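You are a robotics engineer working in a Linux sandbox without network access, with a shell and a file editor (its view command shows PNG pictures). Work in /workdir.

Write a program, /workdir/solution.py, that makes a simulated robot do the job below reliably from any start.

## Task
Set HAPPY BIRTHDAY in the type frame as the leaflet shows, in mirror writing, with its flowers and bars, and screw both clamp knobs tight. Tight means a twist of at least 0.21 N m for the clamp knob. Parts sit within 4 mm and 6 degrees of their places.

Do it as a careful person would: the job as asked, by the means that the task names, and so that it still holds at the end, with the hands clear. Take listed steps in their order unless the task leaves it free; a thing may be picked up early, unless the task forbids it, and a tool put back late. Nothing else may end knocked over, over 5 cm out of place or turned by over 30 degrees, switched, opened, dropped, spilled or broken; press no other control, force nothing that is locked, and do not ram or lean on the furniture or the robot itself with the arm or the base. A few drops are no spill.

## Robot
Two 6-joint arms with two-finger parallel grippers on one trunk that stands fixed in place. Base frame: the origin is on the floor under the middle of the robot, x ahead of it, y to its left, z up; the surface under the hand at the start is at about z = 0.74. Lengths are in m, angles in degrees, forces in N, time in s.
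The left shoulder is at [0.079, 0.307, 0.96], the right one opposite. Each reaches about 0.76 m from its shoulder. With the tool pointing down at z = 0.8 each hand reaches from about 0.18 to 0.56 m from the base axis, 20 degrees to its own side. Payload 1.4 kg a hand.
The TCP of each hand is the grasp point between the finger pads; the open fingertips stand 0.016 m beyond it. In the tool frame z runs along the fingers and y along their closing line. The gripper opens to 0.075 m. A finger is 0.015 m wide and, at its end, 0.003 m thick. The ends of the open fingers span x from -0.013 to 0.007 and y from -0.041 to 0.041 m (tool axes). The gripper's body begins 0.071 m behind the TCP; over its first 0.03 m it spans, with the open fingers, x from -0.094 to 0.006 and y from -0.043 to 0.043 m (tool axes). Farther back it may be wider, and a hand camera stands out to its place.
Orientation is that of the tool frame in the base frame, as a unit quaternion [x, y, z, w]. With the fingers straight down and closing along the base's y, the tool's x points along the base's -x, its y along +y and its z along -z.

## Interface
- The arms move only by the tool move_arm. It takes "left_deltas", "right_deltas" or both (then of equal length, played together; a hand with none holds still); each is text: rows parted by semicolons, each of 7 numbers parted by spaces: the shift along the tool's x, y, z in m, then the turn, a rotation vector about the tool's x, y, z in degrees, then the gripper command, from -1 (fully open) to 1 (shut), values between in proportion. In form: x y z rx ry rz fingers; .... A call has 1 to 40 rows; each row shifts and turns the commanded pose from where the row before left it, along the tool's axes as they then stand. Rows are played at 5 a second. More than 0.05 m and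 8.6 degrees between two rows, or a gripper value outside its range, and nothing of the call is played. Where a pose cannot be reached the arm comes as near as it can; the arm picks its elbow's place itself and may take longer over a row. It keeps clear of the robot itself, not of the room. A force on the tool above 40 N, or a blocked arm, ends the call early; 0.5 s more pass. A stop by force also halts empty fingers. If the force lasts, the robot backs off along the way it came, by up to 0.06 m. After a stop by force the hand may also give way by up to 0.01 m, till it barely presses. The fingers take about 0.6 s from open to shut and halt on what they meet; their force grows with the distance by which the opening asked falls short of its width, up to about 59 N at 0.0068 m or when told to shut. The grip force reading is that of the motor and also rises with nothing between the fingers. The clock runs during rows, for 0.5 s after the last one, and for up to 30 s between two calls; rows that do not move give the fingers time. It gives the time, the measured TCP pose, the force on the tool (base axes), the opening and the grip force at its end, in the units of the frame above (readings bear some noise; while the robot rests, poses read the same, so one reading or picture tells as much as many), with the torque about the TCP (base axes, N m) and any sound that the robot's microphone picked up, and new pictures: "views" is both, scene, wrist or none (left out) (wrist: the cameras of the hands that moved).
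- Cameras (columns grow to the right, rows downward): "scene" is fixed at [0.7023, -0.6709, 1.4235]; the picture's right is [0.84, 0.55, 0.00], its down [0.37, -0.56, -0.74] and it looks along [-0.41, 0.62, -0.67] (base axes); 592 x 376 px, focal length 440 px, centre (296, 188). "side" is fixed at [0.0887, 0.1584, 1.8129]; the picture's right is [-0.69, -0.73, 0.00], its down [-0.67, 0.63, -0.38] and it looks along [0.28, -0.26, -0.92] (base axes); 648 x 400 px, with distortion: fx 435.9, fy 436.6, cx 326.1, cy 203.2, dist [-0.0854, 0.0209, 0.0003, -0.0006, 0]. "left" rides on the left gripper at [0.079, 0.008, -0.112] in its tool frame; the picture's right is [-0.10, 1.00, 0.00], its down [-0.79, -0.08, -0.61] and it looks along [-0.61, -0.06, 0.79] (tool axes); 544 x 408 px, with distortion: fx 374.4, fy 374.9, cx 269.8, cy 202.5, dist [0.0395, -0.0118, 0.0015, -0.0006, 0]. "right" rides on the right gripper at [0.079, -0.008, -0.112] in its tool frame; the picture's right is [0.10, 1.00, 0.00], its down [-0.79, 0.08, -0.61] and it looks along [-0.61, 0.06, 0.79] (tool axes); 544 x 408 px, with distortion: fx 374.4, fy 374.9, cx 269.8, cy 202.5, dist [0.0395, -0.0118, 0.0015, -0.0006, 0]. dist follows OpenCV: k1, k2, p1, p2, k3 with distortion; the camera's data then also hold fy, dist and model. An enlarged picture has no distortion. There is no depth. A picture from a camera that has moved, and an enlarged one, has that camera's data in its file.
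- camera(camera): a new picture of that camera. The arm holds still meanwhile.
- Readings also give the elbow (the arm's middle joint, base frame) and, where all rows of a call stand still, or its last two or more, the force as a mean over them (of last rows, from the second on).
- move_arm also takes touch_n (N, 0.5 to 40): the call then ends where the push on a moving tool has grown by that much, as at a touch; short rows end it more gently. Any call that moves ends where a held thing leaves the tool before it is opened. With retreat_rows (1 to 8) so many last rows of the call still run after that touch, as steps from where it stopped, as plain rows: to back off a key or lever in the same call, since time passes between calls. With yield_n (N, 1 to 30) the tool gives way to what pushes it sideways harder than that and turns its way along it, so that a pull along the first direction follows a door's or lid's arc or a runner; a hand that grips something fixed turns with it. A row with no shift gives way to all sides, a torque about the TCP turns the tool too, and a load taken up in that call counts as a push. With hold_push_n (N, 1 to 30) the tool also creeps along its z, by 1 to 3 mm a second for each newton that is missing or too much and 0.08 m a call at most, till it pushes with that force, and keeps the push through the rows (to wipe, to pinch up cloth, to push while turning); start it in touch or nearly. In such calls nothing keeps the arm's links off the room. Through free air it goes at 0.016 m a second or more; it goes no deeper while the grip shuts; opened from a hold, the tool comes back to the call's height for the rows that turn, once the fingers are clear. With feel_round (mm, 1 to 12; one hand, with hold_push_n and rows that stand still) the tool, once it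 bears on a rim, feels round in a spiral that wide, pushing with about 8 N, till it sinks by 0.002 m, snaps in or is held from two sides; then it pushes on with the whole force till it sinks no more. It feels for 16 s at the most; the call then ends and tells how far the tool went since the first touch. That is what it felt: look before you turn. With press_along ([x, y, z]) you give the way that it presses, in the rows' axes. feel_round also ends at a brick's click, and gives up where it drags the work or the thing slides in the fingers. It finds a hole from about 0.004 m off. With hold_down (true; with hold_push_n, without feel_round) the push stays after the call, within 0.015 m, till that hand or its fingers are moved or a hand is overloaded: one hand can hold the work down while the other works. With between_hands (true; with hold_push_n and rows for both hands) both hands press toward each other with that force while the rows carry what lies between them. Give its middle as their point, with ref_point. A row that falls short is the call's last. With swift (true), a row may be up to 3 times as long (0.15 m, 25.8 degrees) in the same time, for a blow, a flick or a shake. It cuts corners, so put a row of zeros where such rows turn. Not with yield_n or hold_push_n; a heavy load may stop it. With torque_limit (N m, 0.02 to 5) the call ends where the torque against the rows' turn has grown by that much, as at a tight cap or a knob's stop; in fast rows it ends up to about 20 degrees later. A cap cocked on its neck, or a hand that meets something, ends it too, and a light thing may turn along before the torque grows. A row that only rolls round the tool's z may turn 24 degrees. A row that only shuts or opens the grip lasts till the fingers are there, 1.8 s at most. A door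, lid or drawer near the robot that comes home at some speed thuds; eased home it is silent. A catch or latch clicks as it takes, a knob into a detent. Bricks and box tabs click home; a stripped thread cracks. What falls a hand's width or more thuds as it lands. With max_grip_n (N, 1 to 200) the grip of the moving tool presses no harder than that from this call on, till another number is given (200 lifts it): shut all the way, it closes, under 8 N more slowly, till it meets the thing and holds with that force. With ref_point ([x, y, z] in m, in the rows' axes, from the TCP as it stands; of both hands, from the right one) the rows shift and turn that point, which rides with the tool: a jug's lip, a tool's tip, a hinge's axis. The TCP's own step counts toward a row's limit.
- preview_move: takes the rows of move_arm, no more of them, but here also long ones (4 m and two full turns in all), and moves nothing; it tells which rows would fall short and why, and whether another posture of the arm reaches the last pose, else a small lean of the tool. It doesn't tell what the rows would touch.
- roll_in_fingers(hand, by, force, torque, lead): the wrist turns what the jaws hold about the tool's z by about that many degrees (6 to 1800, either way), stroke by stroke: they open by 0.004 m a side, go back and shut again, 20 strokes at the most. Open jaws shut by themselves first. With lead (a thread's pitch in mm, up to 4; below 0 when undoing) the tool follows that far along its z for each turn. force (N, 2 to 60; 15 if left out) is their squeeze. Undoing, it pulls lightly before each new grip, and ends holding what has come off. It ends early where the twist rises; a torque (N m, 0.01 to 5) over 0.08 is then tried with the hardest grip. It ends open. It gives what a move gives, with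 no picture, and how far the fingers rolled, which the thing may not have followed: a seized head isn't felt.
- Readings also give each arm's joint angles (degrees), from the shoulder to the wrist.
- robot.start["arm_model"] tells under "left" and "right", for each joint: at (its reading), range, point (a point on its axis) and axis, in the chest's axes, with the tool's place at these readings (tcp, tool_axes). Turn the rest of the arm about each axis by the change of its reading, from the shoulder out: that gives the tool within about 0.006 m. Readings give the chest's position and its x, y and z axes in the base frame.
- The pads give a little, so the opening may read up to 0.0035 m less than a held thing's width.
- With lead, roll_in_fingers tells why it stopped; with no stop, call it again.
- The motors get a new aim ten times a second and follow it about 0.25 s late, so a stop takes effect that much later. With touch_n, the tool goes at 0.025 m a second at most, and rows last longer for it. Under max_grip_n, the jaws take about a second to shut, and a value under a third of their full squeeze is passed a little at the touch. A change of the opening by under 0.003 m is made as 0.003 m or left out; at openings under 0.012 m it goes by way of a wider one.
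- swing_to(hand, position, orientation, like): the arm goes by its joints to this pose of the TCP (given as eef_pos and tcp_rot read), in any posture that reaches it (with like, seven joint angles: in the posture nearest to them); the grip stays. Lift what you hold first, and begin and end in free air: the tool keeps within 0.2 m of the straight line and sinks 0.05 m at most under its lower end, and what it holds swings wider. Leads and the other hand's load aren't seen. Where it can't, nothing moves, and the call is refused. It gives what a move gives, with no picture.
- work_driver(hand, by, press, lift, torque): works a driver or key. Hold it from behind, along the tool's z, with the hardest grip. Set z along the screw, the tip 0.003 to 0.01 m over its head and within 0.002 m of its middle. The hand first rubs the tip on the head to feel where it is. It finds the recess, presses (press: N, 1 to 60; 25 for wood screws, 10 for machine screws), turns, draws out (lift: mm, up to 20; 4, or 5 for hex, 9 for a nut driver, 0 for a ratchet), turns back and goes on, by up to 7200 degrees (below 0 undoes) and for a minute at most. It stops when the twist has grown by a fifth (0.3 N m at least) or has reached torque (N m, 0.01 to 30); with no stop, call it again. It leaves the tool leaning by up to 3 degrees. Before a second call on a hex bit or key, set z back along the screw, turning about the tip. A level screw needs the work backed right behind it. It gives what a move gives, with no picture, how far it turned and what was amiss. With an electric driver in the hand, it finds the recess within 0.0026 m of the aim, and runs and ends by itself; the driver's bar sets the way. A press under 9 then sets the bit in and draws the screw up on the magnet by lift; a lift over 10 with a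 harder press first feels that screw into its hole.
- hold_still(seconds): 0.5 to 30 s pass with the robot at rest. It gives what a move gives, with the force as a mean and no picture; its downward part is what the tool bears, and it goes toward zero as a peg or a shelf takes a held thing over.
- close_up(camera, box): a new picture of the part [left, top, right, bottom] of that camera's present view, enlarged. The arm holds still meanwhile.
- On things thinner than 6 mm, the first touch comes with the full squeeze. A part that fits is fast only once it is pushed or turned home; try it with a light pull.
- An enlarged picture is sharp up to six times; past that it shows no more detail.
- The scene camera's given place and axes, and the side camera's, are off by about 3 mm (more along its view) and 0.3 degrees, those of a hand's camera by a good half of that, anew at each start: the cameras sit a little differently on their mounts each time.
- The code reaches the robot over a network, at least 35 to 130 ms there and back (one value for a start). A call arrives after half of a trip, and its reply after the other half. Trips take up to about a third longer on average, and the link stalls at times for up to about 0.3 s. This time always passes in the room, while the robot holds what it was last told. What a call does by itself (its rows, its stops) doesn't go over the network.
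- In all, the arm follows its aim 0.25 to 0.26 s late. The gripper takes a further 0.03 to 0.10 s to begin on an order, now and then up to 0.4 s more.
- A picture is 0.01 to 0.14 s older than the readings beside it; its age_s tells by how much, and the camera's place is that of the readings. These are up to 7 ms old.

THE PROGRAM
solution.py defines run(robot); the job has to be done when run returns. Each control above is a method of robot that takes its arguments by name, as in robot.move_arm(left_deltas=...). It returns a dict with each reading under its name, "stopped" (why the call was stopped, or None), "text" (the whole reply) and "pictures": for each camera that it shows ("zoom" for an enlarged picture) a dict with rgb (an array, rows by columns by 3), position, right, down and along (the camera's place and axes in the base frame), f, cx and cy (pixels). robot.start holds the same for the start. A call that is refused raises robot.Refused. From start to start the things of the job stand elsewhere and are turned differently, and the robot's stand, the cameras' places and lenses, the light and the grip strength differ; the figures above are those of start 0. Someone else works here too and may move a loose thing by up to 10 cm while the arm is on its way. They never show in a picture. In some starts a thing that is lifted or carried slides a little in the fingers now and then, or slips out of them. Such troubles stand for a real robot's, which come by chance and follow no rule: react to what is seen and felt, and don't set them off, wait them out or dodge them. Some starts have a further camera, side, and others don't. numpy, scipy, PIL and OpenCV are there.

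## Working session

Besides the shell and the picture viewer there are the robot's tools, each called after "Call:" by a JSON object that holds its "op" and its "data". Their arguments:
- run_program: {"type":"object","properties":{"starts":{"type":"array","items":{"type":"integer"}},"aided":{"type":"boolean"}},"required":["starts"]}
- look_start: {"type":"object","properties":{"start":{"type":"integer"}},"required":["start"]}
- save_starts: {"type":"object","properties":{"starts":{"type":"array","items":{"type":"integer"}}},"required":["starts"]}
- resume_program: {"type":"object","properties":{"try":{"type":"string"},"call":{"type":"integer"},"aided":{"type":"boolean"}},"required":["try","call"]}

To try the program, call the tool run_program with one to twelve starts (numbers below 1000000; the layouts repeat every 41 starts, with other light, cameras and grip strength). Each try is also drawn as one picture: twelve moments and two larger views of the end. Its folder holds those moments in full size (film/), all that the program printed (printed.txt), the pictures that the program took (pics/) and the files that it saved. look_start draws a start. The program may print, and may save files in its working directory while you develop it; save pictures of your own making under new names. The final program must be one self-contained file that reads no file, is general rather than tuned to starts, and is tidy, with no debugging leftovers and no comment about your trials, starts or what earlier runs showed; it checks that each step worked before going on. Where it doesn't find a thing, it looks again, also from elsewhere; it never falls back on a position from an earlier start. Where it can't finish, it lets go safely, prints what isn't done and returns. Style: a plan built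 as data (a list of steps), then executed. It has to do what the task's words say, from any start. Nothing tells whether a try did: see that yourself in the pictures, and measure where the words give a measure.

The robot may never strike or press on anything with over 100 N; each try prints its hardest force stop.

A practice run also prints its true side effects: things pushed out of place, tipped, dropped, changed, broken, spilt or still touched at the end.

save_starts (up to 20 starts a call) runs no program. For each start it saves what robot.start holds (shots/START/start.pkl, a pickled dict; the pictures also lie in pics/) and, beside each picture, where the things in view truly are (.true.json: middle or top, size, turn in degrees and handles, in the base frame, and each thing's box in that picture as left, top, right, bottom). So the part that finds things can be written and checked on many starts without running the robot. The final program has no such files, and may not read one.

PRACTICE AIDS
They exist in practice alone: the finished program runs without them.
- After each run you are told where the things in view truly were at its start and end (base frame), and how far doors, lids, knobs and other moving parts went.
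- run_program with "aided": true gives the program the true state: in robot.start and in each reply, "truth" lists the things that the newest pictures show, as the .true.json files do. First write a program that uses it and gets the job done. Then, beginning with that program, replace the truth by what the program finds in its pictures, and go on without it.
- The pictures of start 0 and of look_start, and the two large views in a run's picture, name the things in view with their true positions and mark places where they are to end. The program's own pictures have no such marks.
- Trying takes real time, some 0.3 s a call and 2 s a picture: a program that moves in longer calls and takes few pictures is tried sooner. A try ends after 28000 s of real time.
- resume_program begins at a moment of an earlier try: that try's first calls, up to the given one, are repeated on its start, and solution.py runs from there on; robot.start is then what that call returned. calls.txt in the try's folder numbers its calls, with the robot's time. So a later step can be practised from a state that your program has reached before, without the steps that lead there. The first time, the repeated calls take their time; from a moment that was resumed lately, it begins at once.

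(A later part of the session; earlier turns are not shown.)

View /workdir/runs/003_start0/film.png

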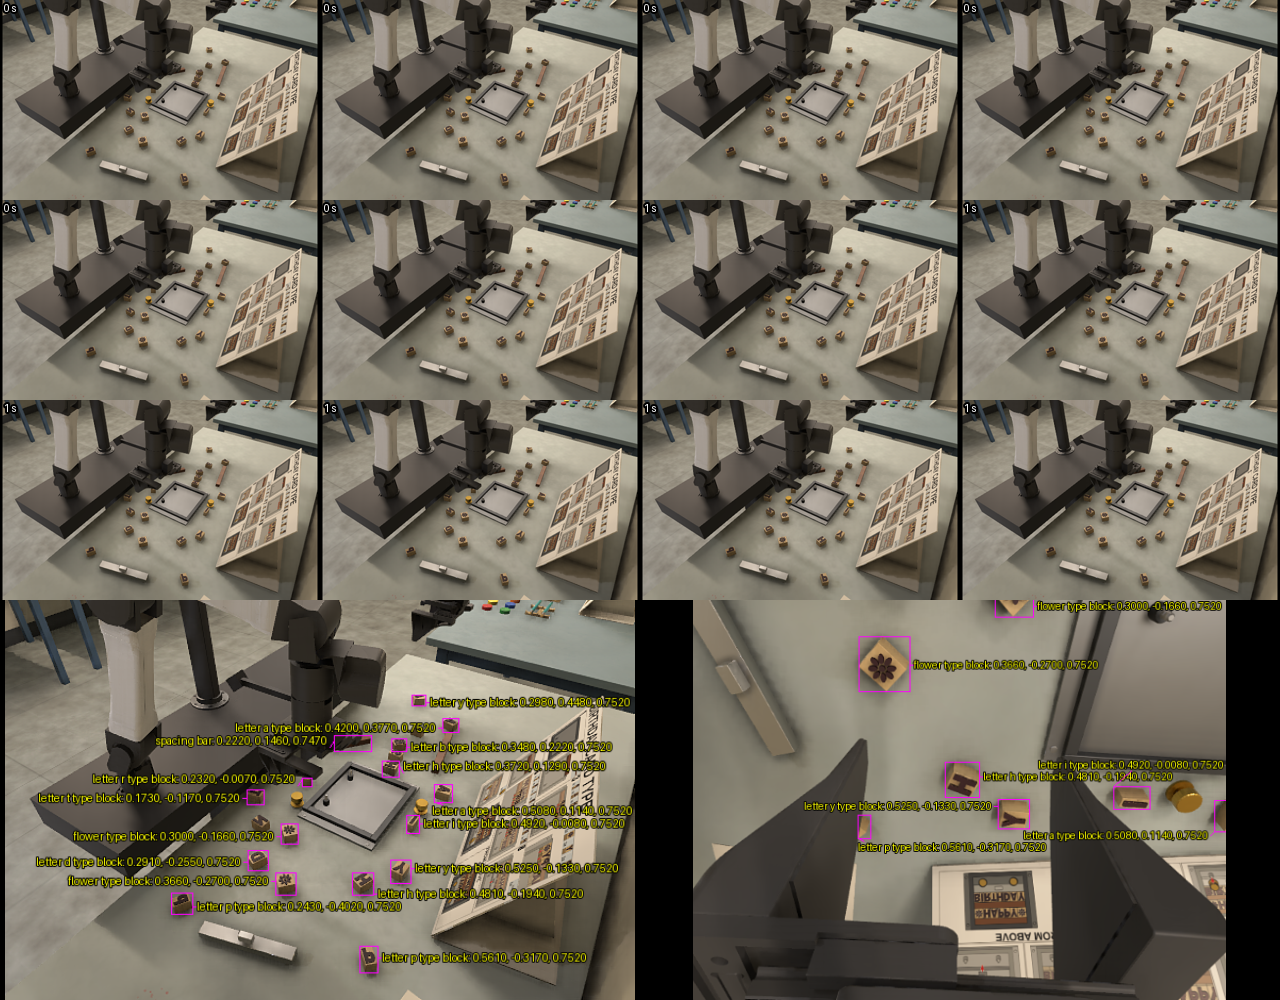

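View /workdir/runs/003_start0/pics/001_zoom.png

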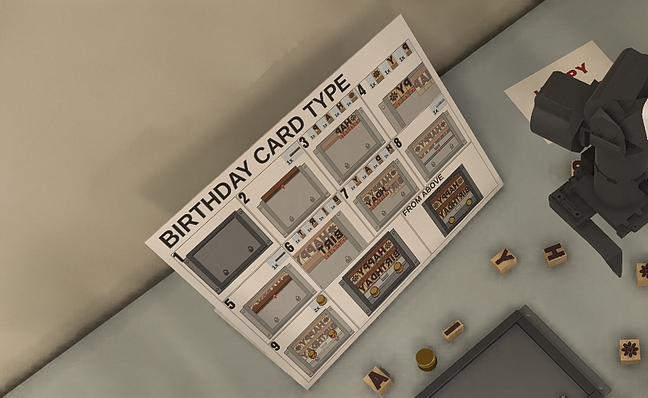

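View /workdir/runs/003_start0/pics/002_zoom.png

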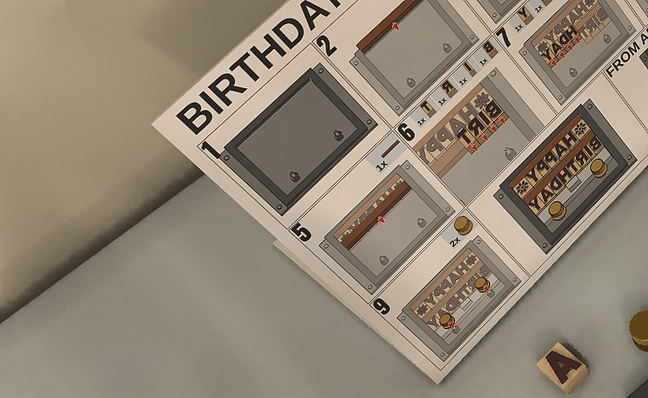

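View /workdir/runs/003_start0/pics/004_zoom.png

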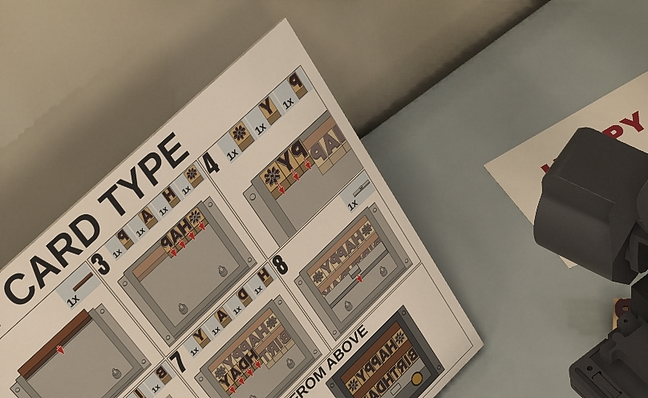

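View /workdir/runs/003_start0/pics/005_zoom.png

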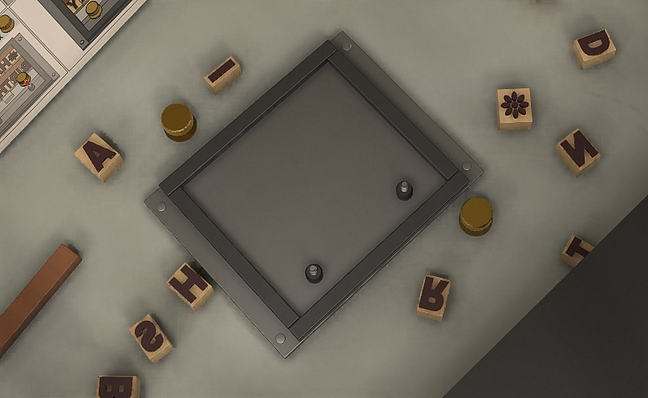

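View /workdir/runs/003_start0/pics/008_zoom.png

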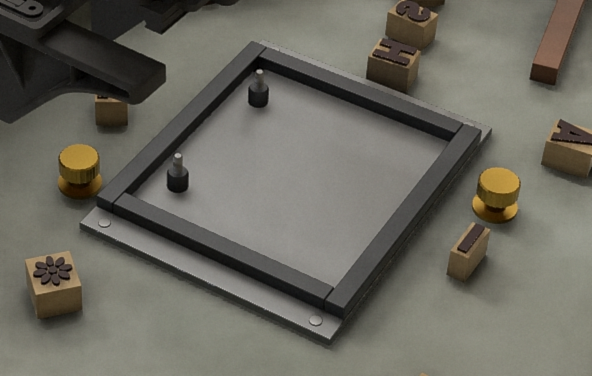

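View /workdir/runs/003_start0/pics/009_zoom.png

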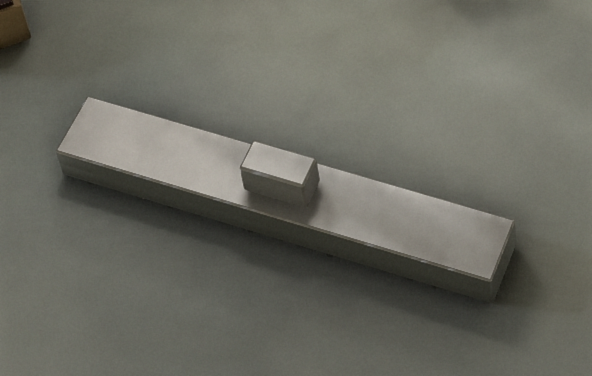

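View /workdir/runs/003_start0/pics/010_zoom.png

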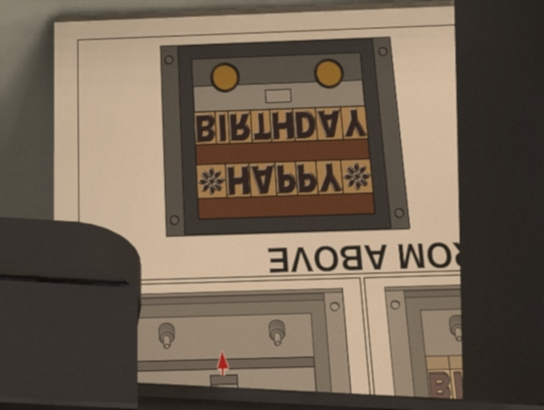

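```bash
cd /workdir; mkdir -p tmp; python3 -c "
import pickle, numpy as np, cv2
ims=[]
for i in range(20):
    s=pickle.load(open(f'shots/{i}/start.pkl','rb'))
    P=s['pictures']
    print(i, s['left_eef_pos'], s['right_eef_pos'], s['chest position'], {c:(p['rgb'].shape[:2], round(p['f']), np.round(p['position'],2).tolist()) for c,p in P.items() if c in ('scene','side')}, P['left']['f'], P['left']['rgb'].shape, P['left'].get('dist'))
    im=P['scene']['rgb'].copy(); im=cv2.resize(im,(592,376)); cv2.putText(im,str(i),(5,25),0,1,(255,255,0),2); ims.append(im)
for k in range(2):
    m=np.vstack([np.hstack(ims[k*9+j*3:k*9+j*3+3]) for j in range(3)])
    cv2.imwrite(f'tmp/m{k}.png',m[:,:,::-1])
"
```

```text
0 [0.2937, 0.4123, 0.9615] [0.3379, -0.202, 0.9644] [0.0, 0.0, 0.9599] {'scene': ((376, 592), 440, [0.7, -0.67, 1.42]), 'side': ((400, 648), 436, [0.09, 0.16, 1.81])} 374.4 (408, 544, 3) [ 0.0395 -0.0118  0.0015 -0.0006  0.    ]
1 [0.3409, 0.198, 0.9641] [0.3025, -0.1358, 0.9908] [0.0, 0.0, 0.9599] {'scene': ((376, 592), 494, [0.68, -0.55, 1.53]), 'side': ((400, 648), 497, [-0.43, -0.77, 2.2])} 374.4 (408, 544, 3) [ 0.0395 -0.0118  0.0015 -0.0006  0.    ]
2 [0.2974, 0.1488, 1.0223] [0.2523, -0.1022, 1.0179] [-0.0001, -0.0001, 0.9599] {'scene': ((376, 592), 467, [0.11, 0.79, 1.4]), 'side': ((400, 648), 392, [0.71, 0.8, 1.4])} 374.4 (408, 544, 3) [ 0.0395 -0.0118  0.0015 -0.0006  0.    ]
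3 [0.3059, 0.1294, 0.99] [0.2463, -0.4807, 0.9607] [-0.0001, -0.0001, 0.9601] {'scene': ((376, 592), 396, [0.68, -0.6, 1.66]), 'side': ((400, 648), 420, [0.02, -0.47, 1.7])} 374.4 (408, 544, 3) [ 0.0395 -0.0118  0.0015 -0.0006  0.    ]
4 [0.2916, 0.4134, 0.9966] [0.3297, -0.2154, 0.9641] [-0.0, 0.0001, 0.9599] {'scene': ((376, 592), 393, [0.54, 0.78, 1.39]), 'side': ((400, 648), 434, [0.1, -0.75, 1.41])} 374.4 (408, 544, 3) [ 0.0395 -0.0118  0.0015 -0.0006  0.    ]
5 [0.3144, 0.1038, 0.965] [0.3101, -0.2422, 0.9641] [0.0, -0.0, 0.96] {'scene': ((376, 592), 425, [0.65, -0.62, 1.45]), 'side': ((400, 648), 497, [-0.3, 1.31, 1.87])} 374.4 (408, 544, 3) [ 0.0395 -0.0118  0.0015 -0.0006  0.    ]
6 [0.2612, 0.0777, 0.9966] [0.2975, -0.1506, 0.9637] [0.0001, 0.0, 0.9599] {'scene': ((376, 592), 466, [0.2, -0.78, 1.47]), 'side': ((400, 648), 420, [0.46, 0.72, 1.52])} 374.4 (408, 544, 3) [ 0.0395 -0.0118  0.0015 -0.0006  0.    ]
7 [0.3044, 0.1343, 1.0065] [0.2974, -0.1491, 0.9638] [-0.0001, 0.0001, 0.9598] {'scene': ((376, 592), 516, [0.19, 1.11, 1.71]), 'side': ((400, 648), 478, [0.68, -0.52, 1.72])} 374.4 (408, 544, 3) [ 0.0395 -0.0118  0.0015 -0.0006  0.    ]
8 [0.3003, 0.1449, 0.9637] [0.3042, -0.132, 1.0123] [-0.0002, -0.0002, 0.9599] {'scene': ((376, 592), 373, [0.7, 0.7, 1.56]), 'side': ((400, 648), 475, [0.22, -0.63, 1.56])} 374.4 (408, 544, 3) [ 0.0395 -0.0118  0.0015 -0.0006  0.    ]
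9 [0.2951, 0.406, 0.9616] [0.3024, -0.2525, 0.9636] [0.0001, 0.0002, 0.9598] {'scene': ((376, 592), 452, [0.6, -0.7, 1.43]), 'side': ((400, 648), 476, [0.05, 0.11, 1.77])} 374.4 (408, 544, 3) [ 0.0395 -0.0118  0.0015 -0.0006  0.    ]
10 [0.2876, 0.4233, 0.9609] [0.3409, -0.1972, 0.9639] [-0.0002, 0.0, 0.9601] {'scene': ((376, 592), 393, [0.7, 0.83, 1.38]), 'side': ((400, 648), 427, [0.28, -0.8, 1.38])} 374.4 (408, 544, 3) [ 0.0395 -0.0118  0.0015 -0.0006  0.    ]
11 [0.2981, 0.1453, 0.998] [0.2823, -0.4307, 0.9602] [-0.0001, 0.0001, 0.9601] {'scene': ((376, 592), 516, [0.67, 1.15, 1.7]), 'side': ((400, 648), 465, [-0.05, 0.82, 1.5])} 374.4 (408, 544, 3) [ 0.0395 -0.0118  0.0015 -0.0006  0.    ]
12 [0.2685, 0.4535, 0.9622] [0.3045, -0.1307, 0.9642] [0.0001, -0.0001, 0.9599] {'scene': ((376, 592), 415, [0.7, 0.62, 1.6]), 'side': ((400, 648), 395, [0.16, 0.07, 1.85])} 374.4 (408, 544, 3) [ 0.0395 -0.0118  0.0015 -0.0006  0.    ]
13 [0.347, 0.1889, 0.9644] [0.3142, -0.111, 0.9647] [-0.0, 0.0, 0.9601] {'scene': ((376, 592), 435, [0.08, 0.9, 1.51]), 'side': ((400, 648), 497, [-0.15, 1.46, 1.95])} 374.4 (408, 544, 3) [ 0.0395 -0.0118  0.0015 -0.0006  0.    ]
14 [0.2687, 0.0529, 0.9884] [0.2815, -0.276, 1.0111] [0.0001, 0.0001, 0.9601] {'scene': ((376, 592), 442, [0.61, -0.76, 1.49]), 'side': ((400, 648), 393, [0.08, 0.74, 1.49])} 374.4 (408, 544, 3) [ 0.0395 -0.0118  0.0015 -0.0006  0.    ]
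15 [0.269, 0.0345, 0.9672] [0.3021, -0.252, 0.964] [-0.0001, 0.0, 0.9599] {'scene': ((376, 592), 516, [0.0, 1.1, 1.61]), 'side': ((400, 648), 362, [0.72, 0.76, 1.43])} 374.4 (408, 544, 3) [ 0.0395 -0.0118  0.0015 -0.0006  0.    ]
16 [0.3026, 0.1445, 0.9977] [0.3009, -0.1407, 1.002] [0.0001, 0.0001, 0.9602] {'scene': ((376, 592), 465, [0.03, 0.76, 1.51]), 'side': ((400, 648), 452, [0.68, -0.45, 1.63])} 374.4 (408, 544, 3) [ 0.0395 -0.0118  0.0015 -0.0006  0.    ]
17 [0.3105, 0.1262, 0.9645] [0.3346, -0.2084, 0.964] [-0.0, -0.0001, 0.96] {'scene': ((376, 592), 516, [0.11, -0.68, 1.43]), 'side': ((400, 648), 432, [0.7, -0.62, 1.55])} 374.4 (408, 544, 3) [ 0.0395 -0.0118  0.0015 -0.0006  0.    ]
18 [0.3057, 0.1271, 0.966] [0.2709, -0.4511, 0.9988] [0.0, 0.0001, 0.9599] {'scene': ((376, 592), 376, [0.71, 0.75, 1.53]), 'side': ((400, 648), 497, [-0.41, -0.66, 1.74])} 374.4 (408, 544, 3) [ 0.0395 -0.0118  0.0015 -0.0006  0.    ]
19 [0.2716, 0.0287, 0.988] [0.3133, -0.2395, 1.0169] [0.0001, -0.0001, 0.9601] {'scene': ((376, 592), 516, [0.71, -0.56, 1.69]), 'side': ((400, 648), 487, [0.02, 0.82, 1.08])} 374.4 (408, 544, 3) [ 0.0395 -0.0118  0.0015 -0.0006  0.    ]
```

View /workdir/tmp/m0.png

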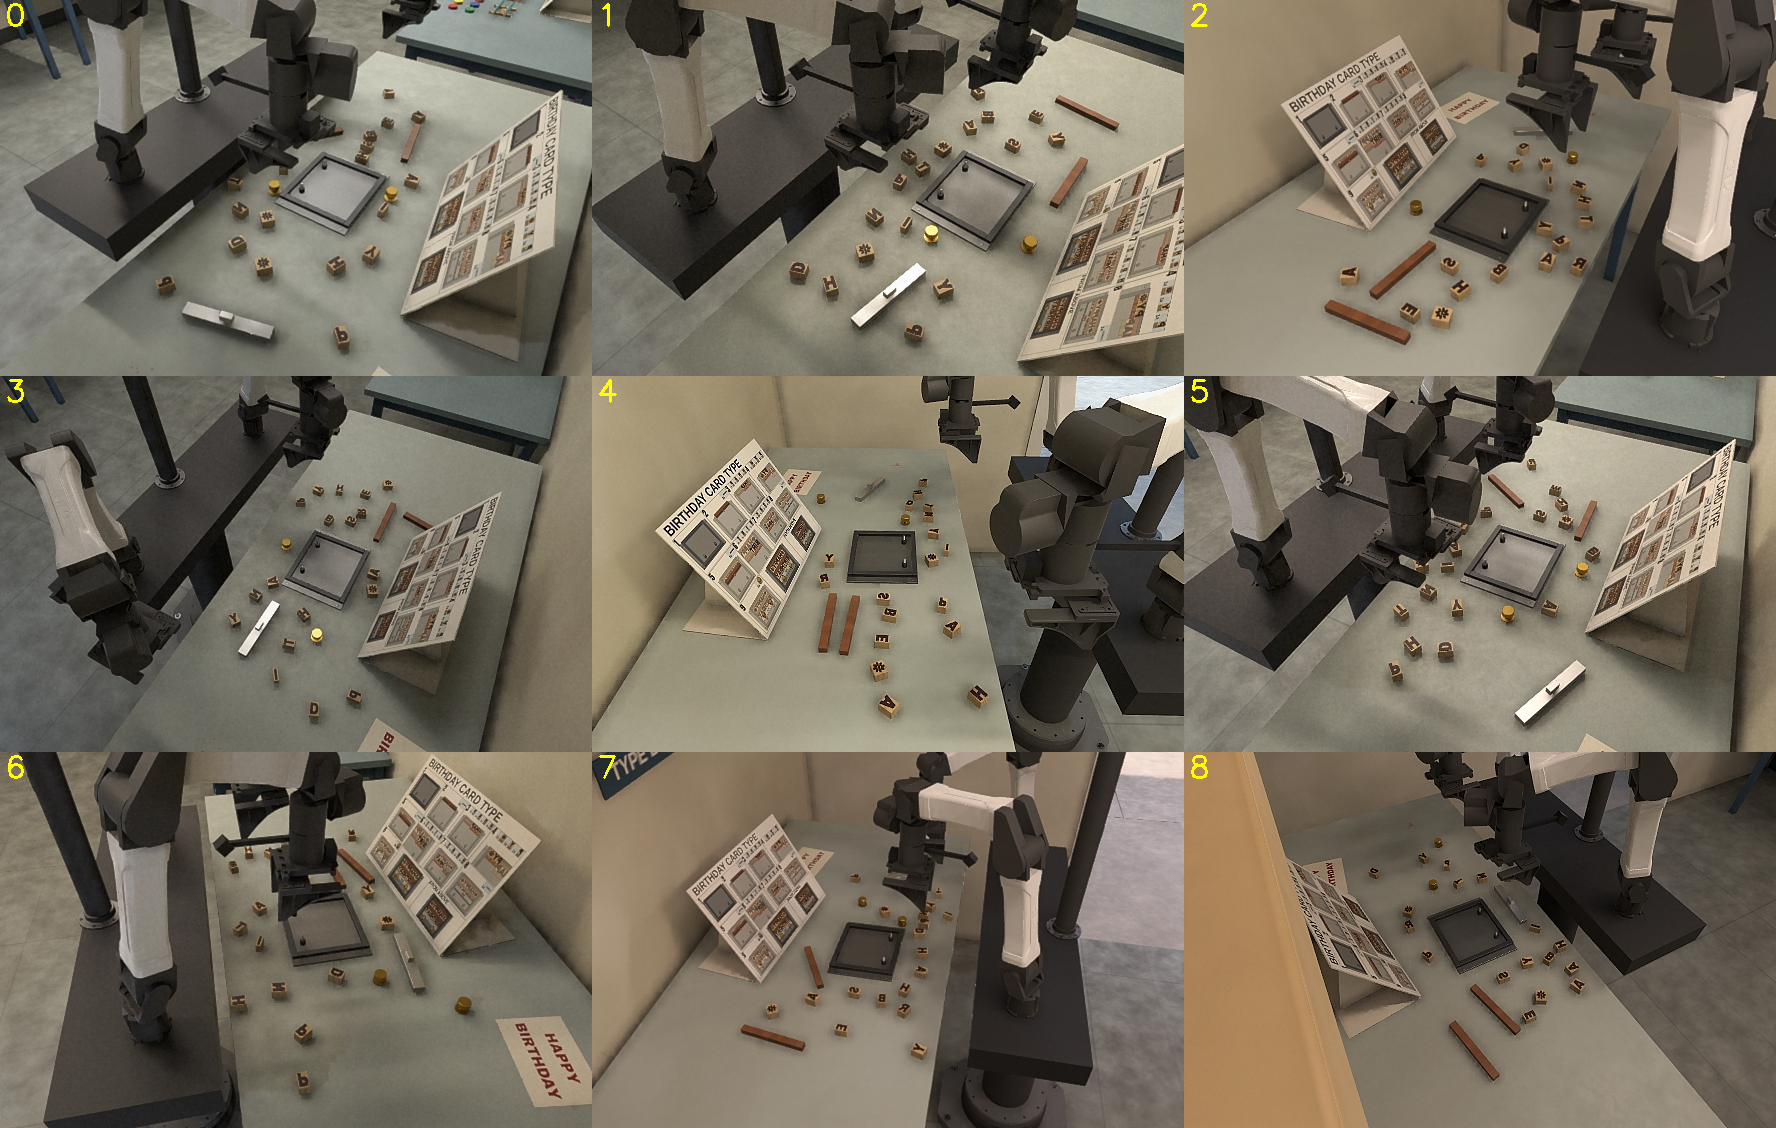

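View /workdir/tmp/m1.png

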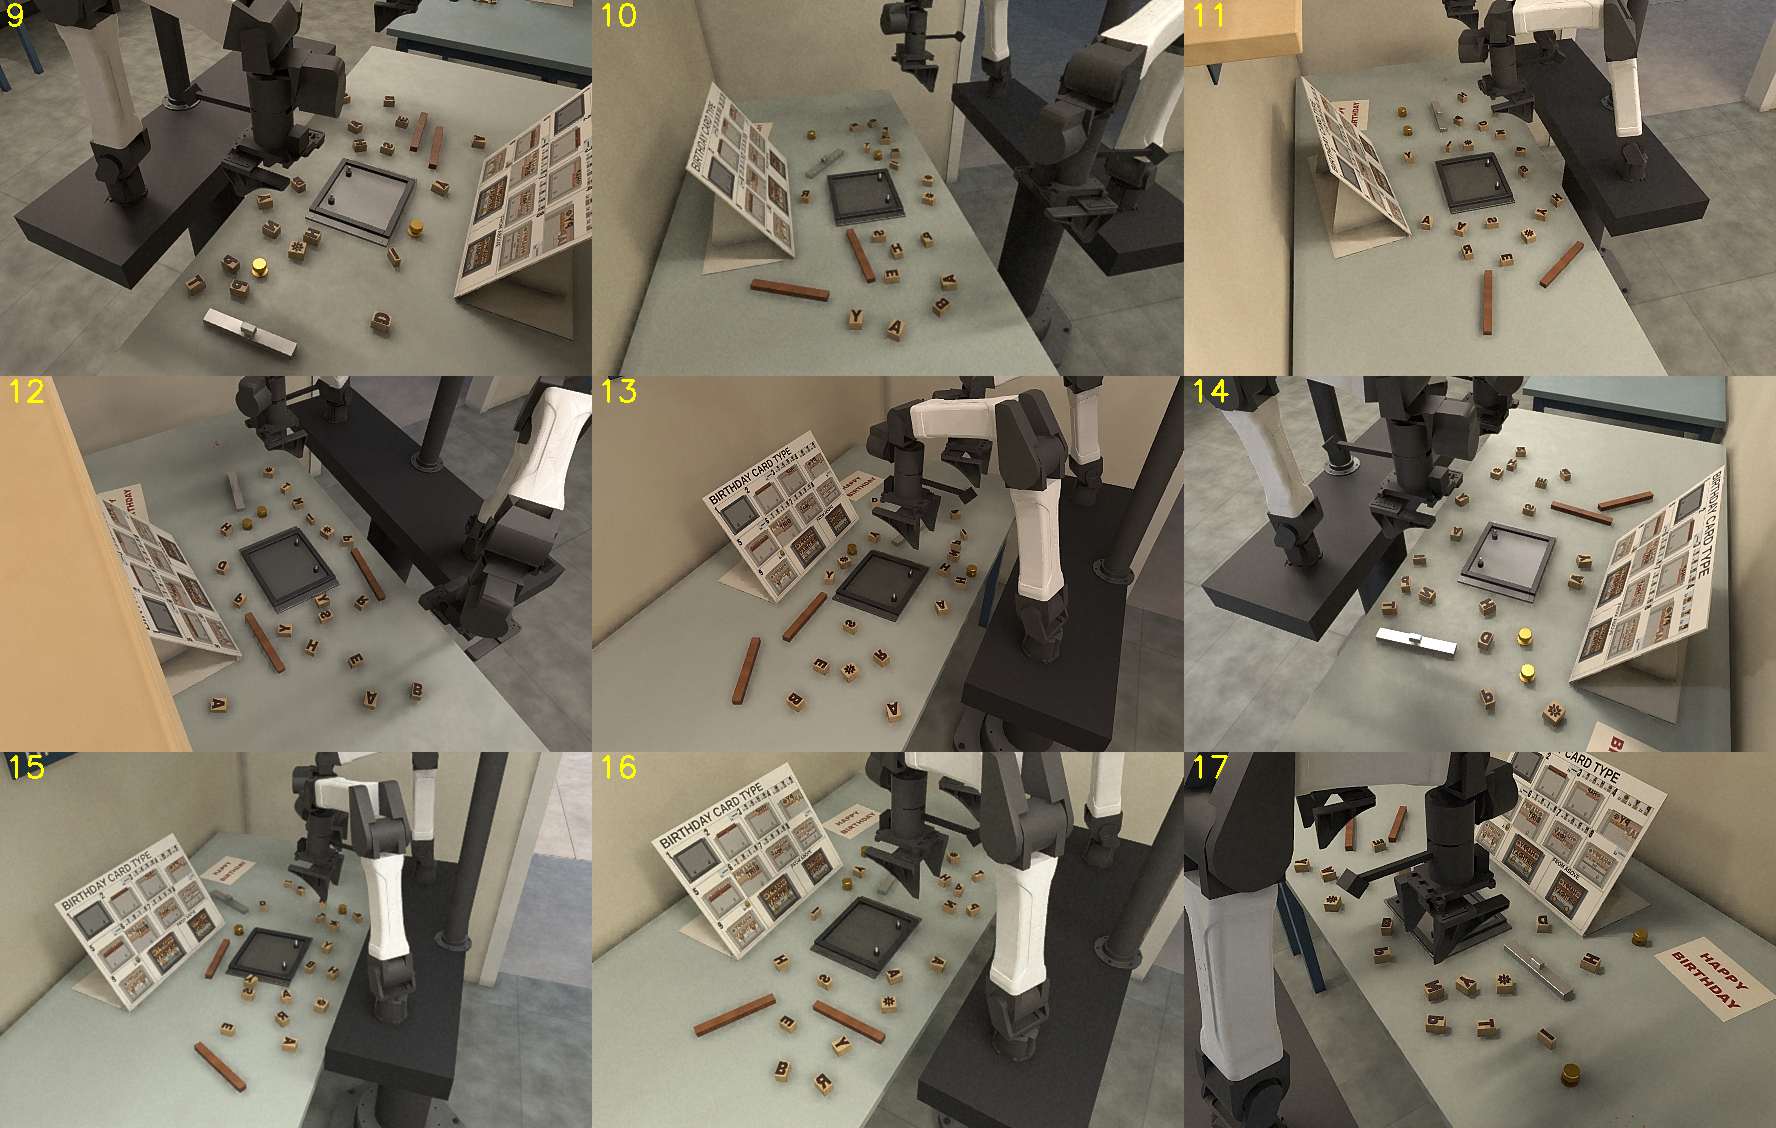

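```bash
cd /workdir; cat > tmp/truth.py <<'EOF'
import json, glob, numpy as np
def truth(d):
    T={}
    for f in glob.glob(d+'/pics/000_*.true.json'):
        for t in json.load(open(f))['things']:
            T[(t['name'],tuple(t['centre']))]=t
    return list(T.values())
if __name__=='__main__':
    import collections, cv2
    A=collections.defaultdict(list)
    im=np.full((700,1300,3),255,np.uint8)
    def px(x,y): return (int(650-y*1000), int(700-x*1000))
    for i in range(20):
        T=truth(f'shots/{i}')
        print(i,len(T), end='; ')
        for t in T:
            A[t['name']].append(t)
            x,y,_=t['centre']
            cv2.putText(im,t['name'].split()[1][0].upper() if 'letter' in t['name'] else t['name'][0]+t['name'][-1],px(x,y),0,0.45,(0,0,255) if 'letter' in t['name'] else (255,0,0),1)
    for v in np.arange(0,0.71,0.1): cv2.line(im,px(v,-.65),px(v,.65),(200,200,200)); 
    for v in np.arange(-.6,0.61,0.1): cv2.line(im,px(0,v),px(.7,v),(200,200,200))
    cv2.imwrite('tmp/dist.png',im)
    print()
    for k,v in A.items():
        c=np.array([t['centre'] for t in v])
        print(k,len(v),set(tuple(t['size']) for t in v),c.min(0),c.max(0),set(tuple(t['foot_top_z']) for t in v), set(kk for t in v for kk in t)-{'name','centre','size','yaw','tilt','foot_top_z','box'})
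    for k in A:
        if 'block' not in k and 'spacing' not in k:
            for t in A[k][:25]: print(t)
EOF
python3 tmp/truth.py
```

```text
0 16; 1 16; 2 16; 3 16; 4 16; 5 16; 6 16; 7 16; 8 16; 9 16; 10 16; 11 16; 12 16; 13 16; 14 16; 15 16; 16 16; 17 16; 18 16; 19 16; 
flower type block 40 {(0.027, 0.03, 0.023)} [ 0.228 -0.4    0.752] [0.747 0.439 0.752] {(0.74, 0.763)} set()
letter h type block 40 {(0.022, 0.03, 0.023)} [ 0.204 -0.376  0.752] [0.66  0.377 0.752] {(0.74, 0.763)} set()
letter a type block 40 {(0.024, 0.03, 0.023)} [ 0.239 -0.121  0.752] [0.709 0.482 0.752] {(0.74, 0.763)} set()
letter p type block 40 {(0.019, 0.03, 0.023)} [ 0.228 -0.45   0.752] [0.671 0.213 0.752] {(0.74, 0.763)} set()
letter y type block 40 {(0.023, 0.03, 0.023)} [ 0.231 -0.308  0.752] [0.706 0.448 0.752] {(0.74, 0.763)} set()
letter b type block 20 {(0.02, 0.03, 0.023)} [ 0.238 -0.109  0.752] [0.598 0.547 0.752] {(0.74, 0.763)} set()
letter i type block 20 {(0.012, 0.03, 0.023)} [ 0.223 -0.344  0.752] [0.61  0.177 0.752] {(0.74, 0.763)} set()
letter r type block 19 {(0.022, 0.03, 0.023)} [ 0.232 -0.041  0.752] [0.719 0.472 0.752] {(0.74, 0.763)} set()
letter t type block 19 {(0.018, 0.03, 0.023)} [ 0.173 -0.355  0.752] [0.52  0.092 0.752] {(0.74, 0.763)} set()
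letter d type block 20 {(0.021, 0.03, 0.023)} [ 0.251 -0.395  0.752] [ 0.663 -0.022  0.752] {(0.74, 0.763)} set()
spacing bar 22 {(0.162, 0.018, 0.015)} [0.222 0.113 0.747] [0.632 0.525 0.747] {(0.74, 0.755)} set()
```

View /workdir/tmp/dist.png

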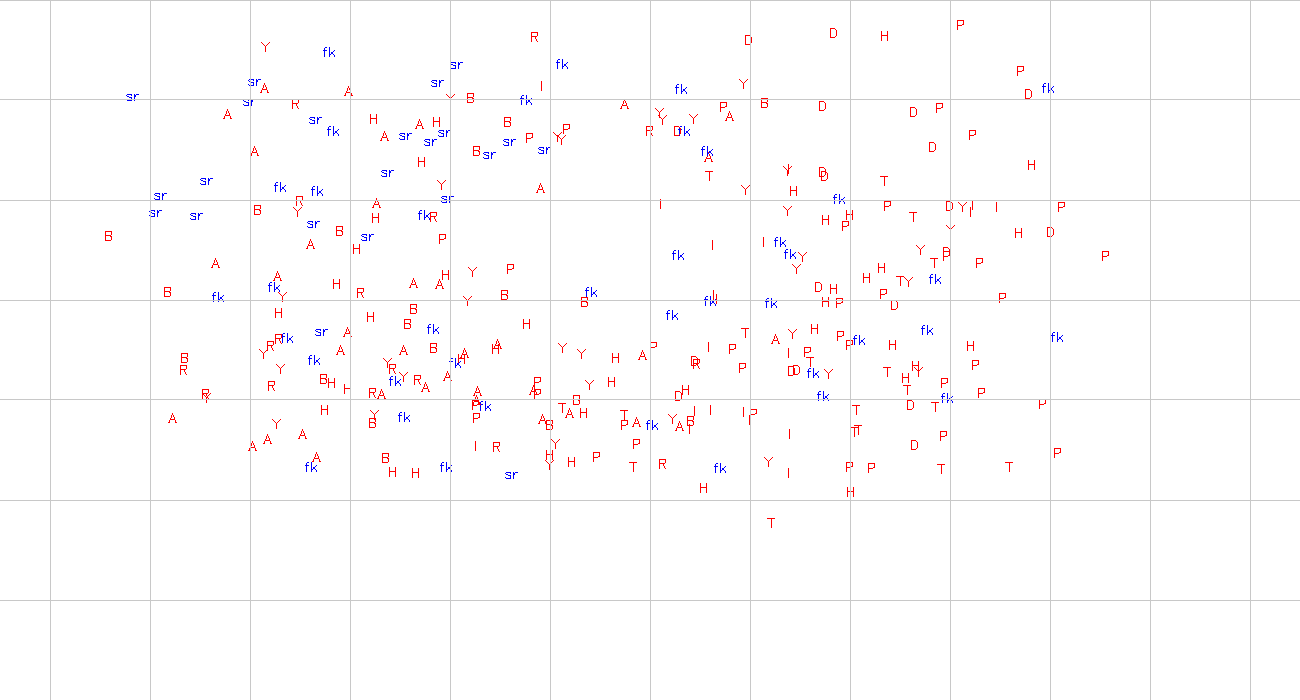

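```bash
cd /workdir; cat > tmp/k0.py <<'EOF'
import pickle, numpy as np, sys
sys.path.insert(0,'tmp')
from truth import truth
from scipy.spatial.transform import Rotation as Rot
np.set_printoptions(precision=4,suppress=True,linewidth=200)
for i in (0,1,7):
  s=pickle.load(open(f'shots/{i}/start.pkl','rb'))
  for h in ('left','right'):
    m=s['arm_model'][h]
    P=np.array(m['point']);A=np.array(m['axis']);tcp=np.array(m['tcp']);R=np.array(m['tool_axes']).T
    q=np.radians(m['at'])
    # to zero config
    for j in range(7):
        if np.linalg.norm(A[j])<.5: continue
        r=Rot.from_rotvec(A[j]/np.linalg.norm(A[j])*-q[j]).as_matrix()
        P[j+1:]=(P[j+1:]-P[j])@r.T+P[j];A[j+1:]=A[j+1:]@r.T;tcp=r@(tcp-P[j])+P[j];R=r@R
    print(i,h);print(np.hstack([P,A]));print(tcp);print(R)
for i in range(20):
    T=truth(f'shots/{i}')
    c=np.array([t['centre'] for t in T])
    d=np.minimum(np.hypot(c[:,0]-.06,c[:,1]-.3),np.hypot(c[:,0]-.06,c[:,1]+.3))
    print(i,'x',c[:,0].min(),c[:,0].max(),'r',np.round(np.sort(d)[[0,-6,-5,-4,-3,-2,-1]],3), T[np.argmax(d)]['centre'])
EOF
python3 tmp/k0.py
```

```text
0 left
[[ 0.06    0.3    -0.0409  0.      0.     -1.    ]
 [ 0.08    0.3     0.     -0.      1.      0.    ]
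 [ 0.08    0.3     0.      0.      0.      0.    ]
 [ 0.08    0.2999  0.264  -0.      1.      0.    ]
 [ 0.02    0.3     0.509  -0.      1.      0.    ]
 [-0.0195  0.2999  0.583  -0.9999 -0.0001 -0.0001]
 [ 0.02    0.2647  0.583  -0.0001  1.     -0.    ]]
[0.064  0.1337 0.583 ]
[[ 1.     -0.0001  0.0001]
 [ 0.0001  0.0001 -1.    ]
 [ 0.      1.      0.    ]]
0 right
[[ 0.06   -0.3    -0.0409  0.      0.      1.    ]
 [ 0.08   -0.3     0.     -0.      1.      0.    ]
 [ 0.08   -0.3     0.      0.      0.      0.    ]
 [ 0.08   -0.2999  0.264  -0.      1.     -0.    ]
 [ 0.02   -0.3     0.509  -0.      1.      0.    ]
 [-0.0196 -0.3001  0.583   1.      0.      0.0001]
 [ 0.02   -0.2647  0.5829  0.      1.     -0.    ]]
[ 0.0639 -0.1337  0.583 ]
[[ 1.  0.  0.]
 [-0. -0.  1.]
 [ 0. -1. -0.]]
1 left
[[ 0.06    0.3    -0.0409  0.      0.     -1.    ]
 [ 0.08    0.3     0.     -0.0001  1.      0.    ]
 [ 0.08    0.3     0.      0.      0.      0.    ]
 [ 0.08    0.3     0.264  -0.0001  1.      0.    ]
 [ 0.02    0.3     0.5089 -0.0001  1.     -0.    ]
 [-0.0196  0.3     0.5829 -1.     -0.0001 -0.0002]
 [ 0.0199  0.2647  0.583  -0.0001  1.     -0.0001]]
[0.0639 0.1336 0.583 ]
[[ 1.     -0.0002  0.0001]
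 [ 0.0001  0.0001 -1.    ]
 [ 0.0002  1.      0.0001]]
1 right
[[ 0.06   -0.3    -0.0409  0.      0.      1.    ]
 [ 0.08   -0.3     0.      0.      1.      0.    ]
 [ 0.08   -0.3     0.      0.      0.      0.    ]
 [ 0.08   -0.3     0.264   0.      1.      0.    ]
 [ 0.02   -0.3     0.5089  0.      1.     -0.    ]
 [-0.0195 -0.3001  0.5829  1.     -0.      0.0001]
 [ 0.02   -0.2647  0.5828 -0.      1.     -0.    ]]
[ 0.0639 -0.1337  0.5828]
[[ 1.      0.0001 -0.    ]
 [-0.0001 -0.      1.    ]
 [ 0.     -1.     -0.    ]]
7 left
[[ 0.06    0.3    -0.0409  0.      0.     -1.    ]
 [ 0.08    0.3     0.     -0.      1.      0.    ]
 [ 0.08    0.3     0.      0.      0.      0.    ]
 [ 0.08    0.3     0.2639 -0.      1.     -0.    ]
 [ 0.02    0.3     0.5089 -0.      1.     -0.    ]
 [-0.0195  0.3     0.5829 -1.     -0.      0.    ]
 [ 0.02    0.2647  0.5829 -0.      1.      0.    ]]
[0.064  0.1337 0.5828]
[[ 1.     -0.      0.    ]
 [ 0.      0.     -1.    ]
 [ 0.0001  1.     -0.    ]]
7 right
[[ 0.06   -0.3    -0.0409  0.      0.      1.    ]
 [ 0.08   -0.3     0.     -0.0001  1.      0.    ]
 [ 0.08   -0.3     0.      0.      0.      0.    ]
 [ 0.08   -0.3     0.264  -0.0001  1.     -0.    ]
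 [ 0.0201 -0.3     0.5091 -0.0001  1.     -0.    ]
 [-0.0194 -0.3     0.5831  1.      0.0001  0.    ]
 [ 0.0201 -0.2647  0.5831 -0.0001  1.      0.0001]]
[ 0.0641 -0.1337  0.5831]
[[ 1.      0.     -0.0001]
 [ 0.      0.0001  1.    ]
 [ 0.0001 -1.      0.0001]]
0 x 0.173 0.561 r [0.21  0.368 0.434 0.485 0.494 0.501 0.521] [0.492, -0.008, 0.752]
1 x 0.241 0.561 r [0.195 0.378 0.428 0.435 0.457 0.483 0.503] [0.561, 0.252, 0.747]
2 x 0.249 0.608 r [0.236 0.417 0.478 0.48  0.493 0.555 0.578] [0.589, -0.068, 0.752]
3 x 0.291 0.671 r [0.26  0.456 0.5   0.547 0.597 0.611 0.613] [0.607, -0.024, 0.752]
4 x 0.383 0.708 r [0.332 0.495 0.5   0.506 0.581 0.688 0.707] [0.706, -0.012, 0.752]
5 x 0.228 0.574 r [0.227 0.354 0.387 0.426 0.465 0.536 0.538] [0.539, -0.054, 0.752]
6 x 0.204 0.592 r [0.178 0.347 0.375 0.447 0.535 0.537 0.574] [0.565, -0.027, 0.752]
7 x 0.262 0.644 r [0.226 0.379 0.432 0.501 0.528 0.564 0.585] [0.644, 0.328, 0.752]
8 x 0.208 0.584 r [0.168 0.368 0.415 0.526 0.528 0.546 0.584] [0.565, 0.006, 0.752]
9 x 0.229 0.605 r [0.175 0.341 0.4   0.49  0.495 0.539 0.545] [0.605, 0.306, 0.752]
10 x 0.381 0.719 r [0.374 0.477 0.479 0.537 0.56  0.596 0.718] [0.719, -0.014, 0.752]
11 x 0.223 0.577 r [0.174 0.434 0.439 0.459 0.47  0.516 0.579] [0.577, -0.039, 0.752]
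12 x 0.239 0.709 r [0.238 0.459 0.474 0.511 0.549 0.576 0.649] [0.709, 0.298, 0.752]
13 x 0.278 0.663 r [0.266 0.519 0.546 0.562 0.585 0.593 0.615] [0.663, -0.178, 0.752]
14 x 0.223 0.608 r [0.168 0.405 0.442 0.5   0.556 0.567 0.6  ] [0.583, -0.005, 0.752]
15 x 0.229 0.547 r [0.191 0.356 0.38  0.383 0.431 0.483 0.522] [0.547, 0.113, 0.747]
16 x 0.277 0.612 r [0.258 0.358 0.392 0.517 0.546 0.582 0.591] [0.612, -0.089, 0.752]
17 x 0.327 0.66 r [0.277 0.451 0.453 0.52  0.604 0.625 0.631] [0.656, -0.093, 0.752]
18 x 0.276 0.703 r [0.254 0.429 0.447 0.521 0.546 0.55  0.645] [0.703, 0.352, 0.752]
19 x 0.284 0.747 r [0.23  0.406 0.518 0.566 0.569 0.608 0.687] [0.747, -0.296, 0.752]
```

```bash
cd /workdir; mkdir -p dev; cat > dev/ortho.py <<'EOF'
import pickle, numpy as np, cv2, json
def load(path):
    p=json.load(open(path+'.json'))
    p={k:(np.array(v) if isinstance(v,list) else v) for k,v in p.items()}
    p['rgb']=cv2.imread(path+'.png')[:,:,::-1].copy()
    return p
def project(p,X):
    R=np.array([p['right'],p['down'],p['along']])
    c=(X-p['position'])@R.T
    x=c[...,0]/c[...,2];y=c[...,1]/c[...,2]
    if p.get('dist') is not None:
        k1,k2,p1,p2,k3=p['dist'];r2=x*x+y*y;g=1+k1*r2+k2*r2*r2+k3*r2**3
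        x,y=x*g+2*p1*x*y+p2*(r2+2*x*x), y*g+p1*(r2+2*y*y)+2*p2*x*y
    return np.stack([p['cx']+p['f']*x,p['cy']+p.get('fy',p['f'])*y],-1)
def ortho(p,z,xr=(0.1,0.9),yr=(-0.65,0.65),res=0.002):
    xs=np.arange(xr[1],xr[0],-res);ys=np.arange(yr[1],yr[0],-res)
    X=np.stack([*np.meshgrid(xs,ys,indexing='ij'),np.full((len(xs),len(ys)),z)],-1)
    uv=project(p,X).astype(np.float32)-0.5
    return cv2.remap(p['rgb'],uv[...,0],uv[...,1],cv2.INTER_LINEAR)
if __name__=='__main__':
    ims=[]
    for i in (4,10,19,17,12,18):
        s=pickle.load(open(f'shots/{i}/start.pkl','rb'))
        im=ortho(s['pictures']['scene'],0.752)
        for v in np.arange(0.2,0.9,0.1): cv2.line(im,(0,int((0.9-v)/.002)),(650,int((0.9-v)/.002)),(0,255,255)); cv2.putText(im,'%.1f'%v,(0,int((0.9-v)/.002)),0,.4,(255,255,0))
        cv2.line(im,(325,0),(325,400),(0,255,255))
        for y in (.3,-.3):
            cv2.circle(im,(int((.65-y)/.002),int((.9-.06)/.002)),int(.545/.002),(255,0,0))
        cv2.putText(im,str(i),(40,25),0,1,(255,255,0),2)
        ims.append(im)
    cv2.imwrite('tmp/a.png',np.vstack([np.hstack(ims[j*2:j*2+2]) for j in range(3)])[:,:,::-1])
EOF
python3 dev/ortho.py
```

```text
(no output)
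```

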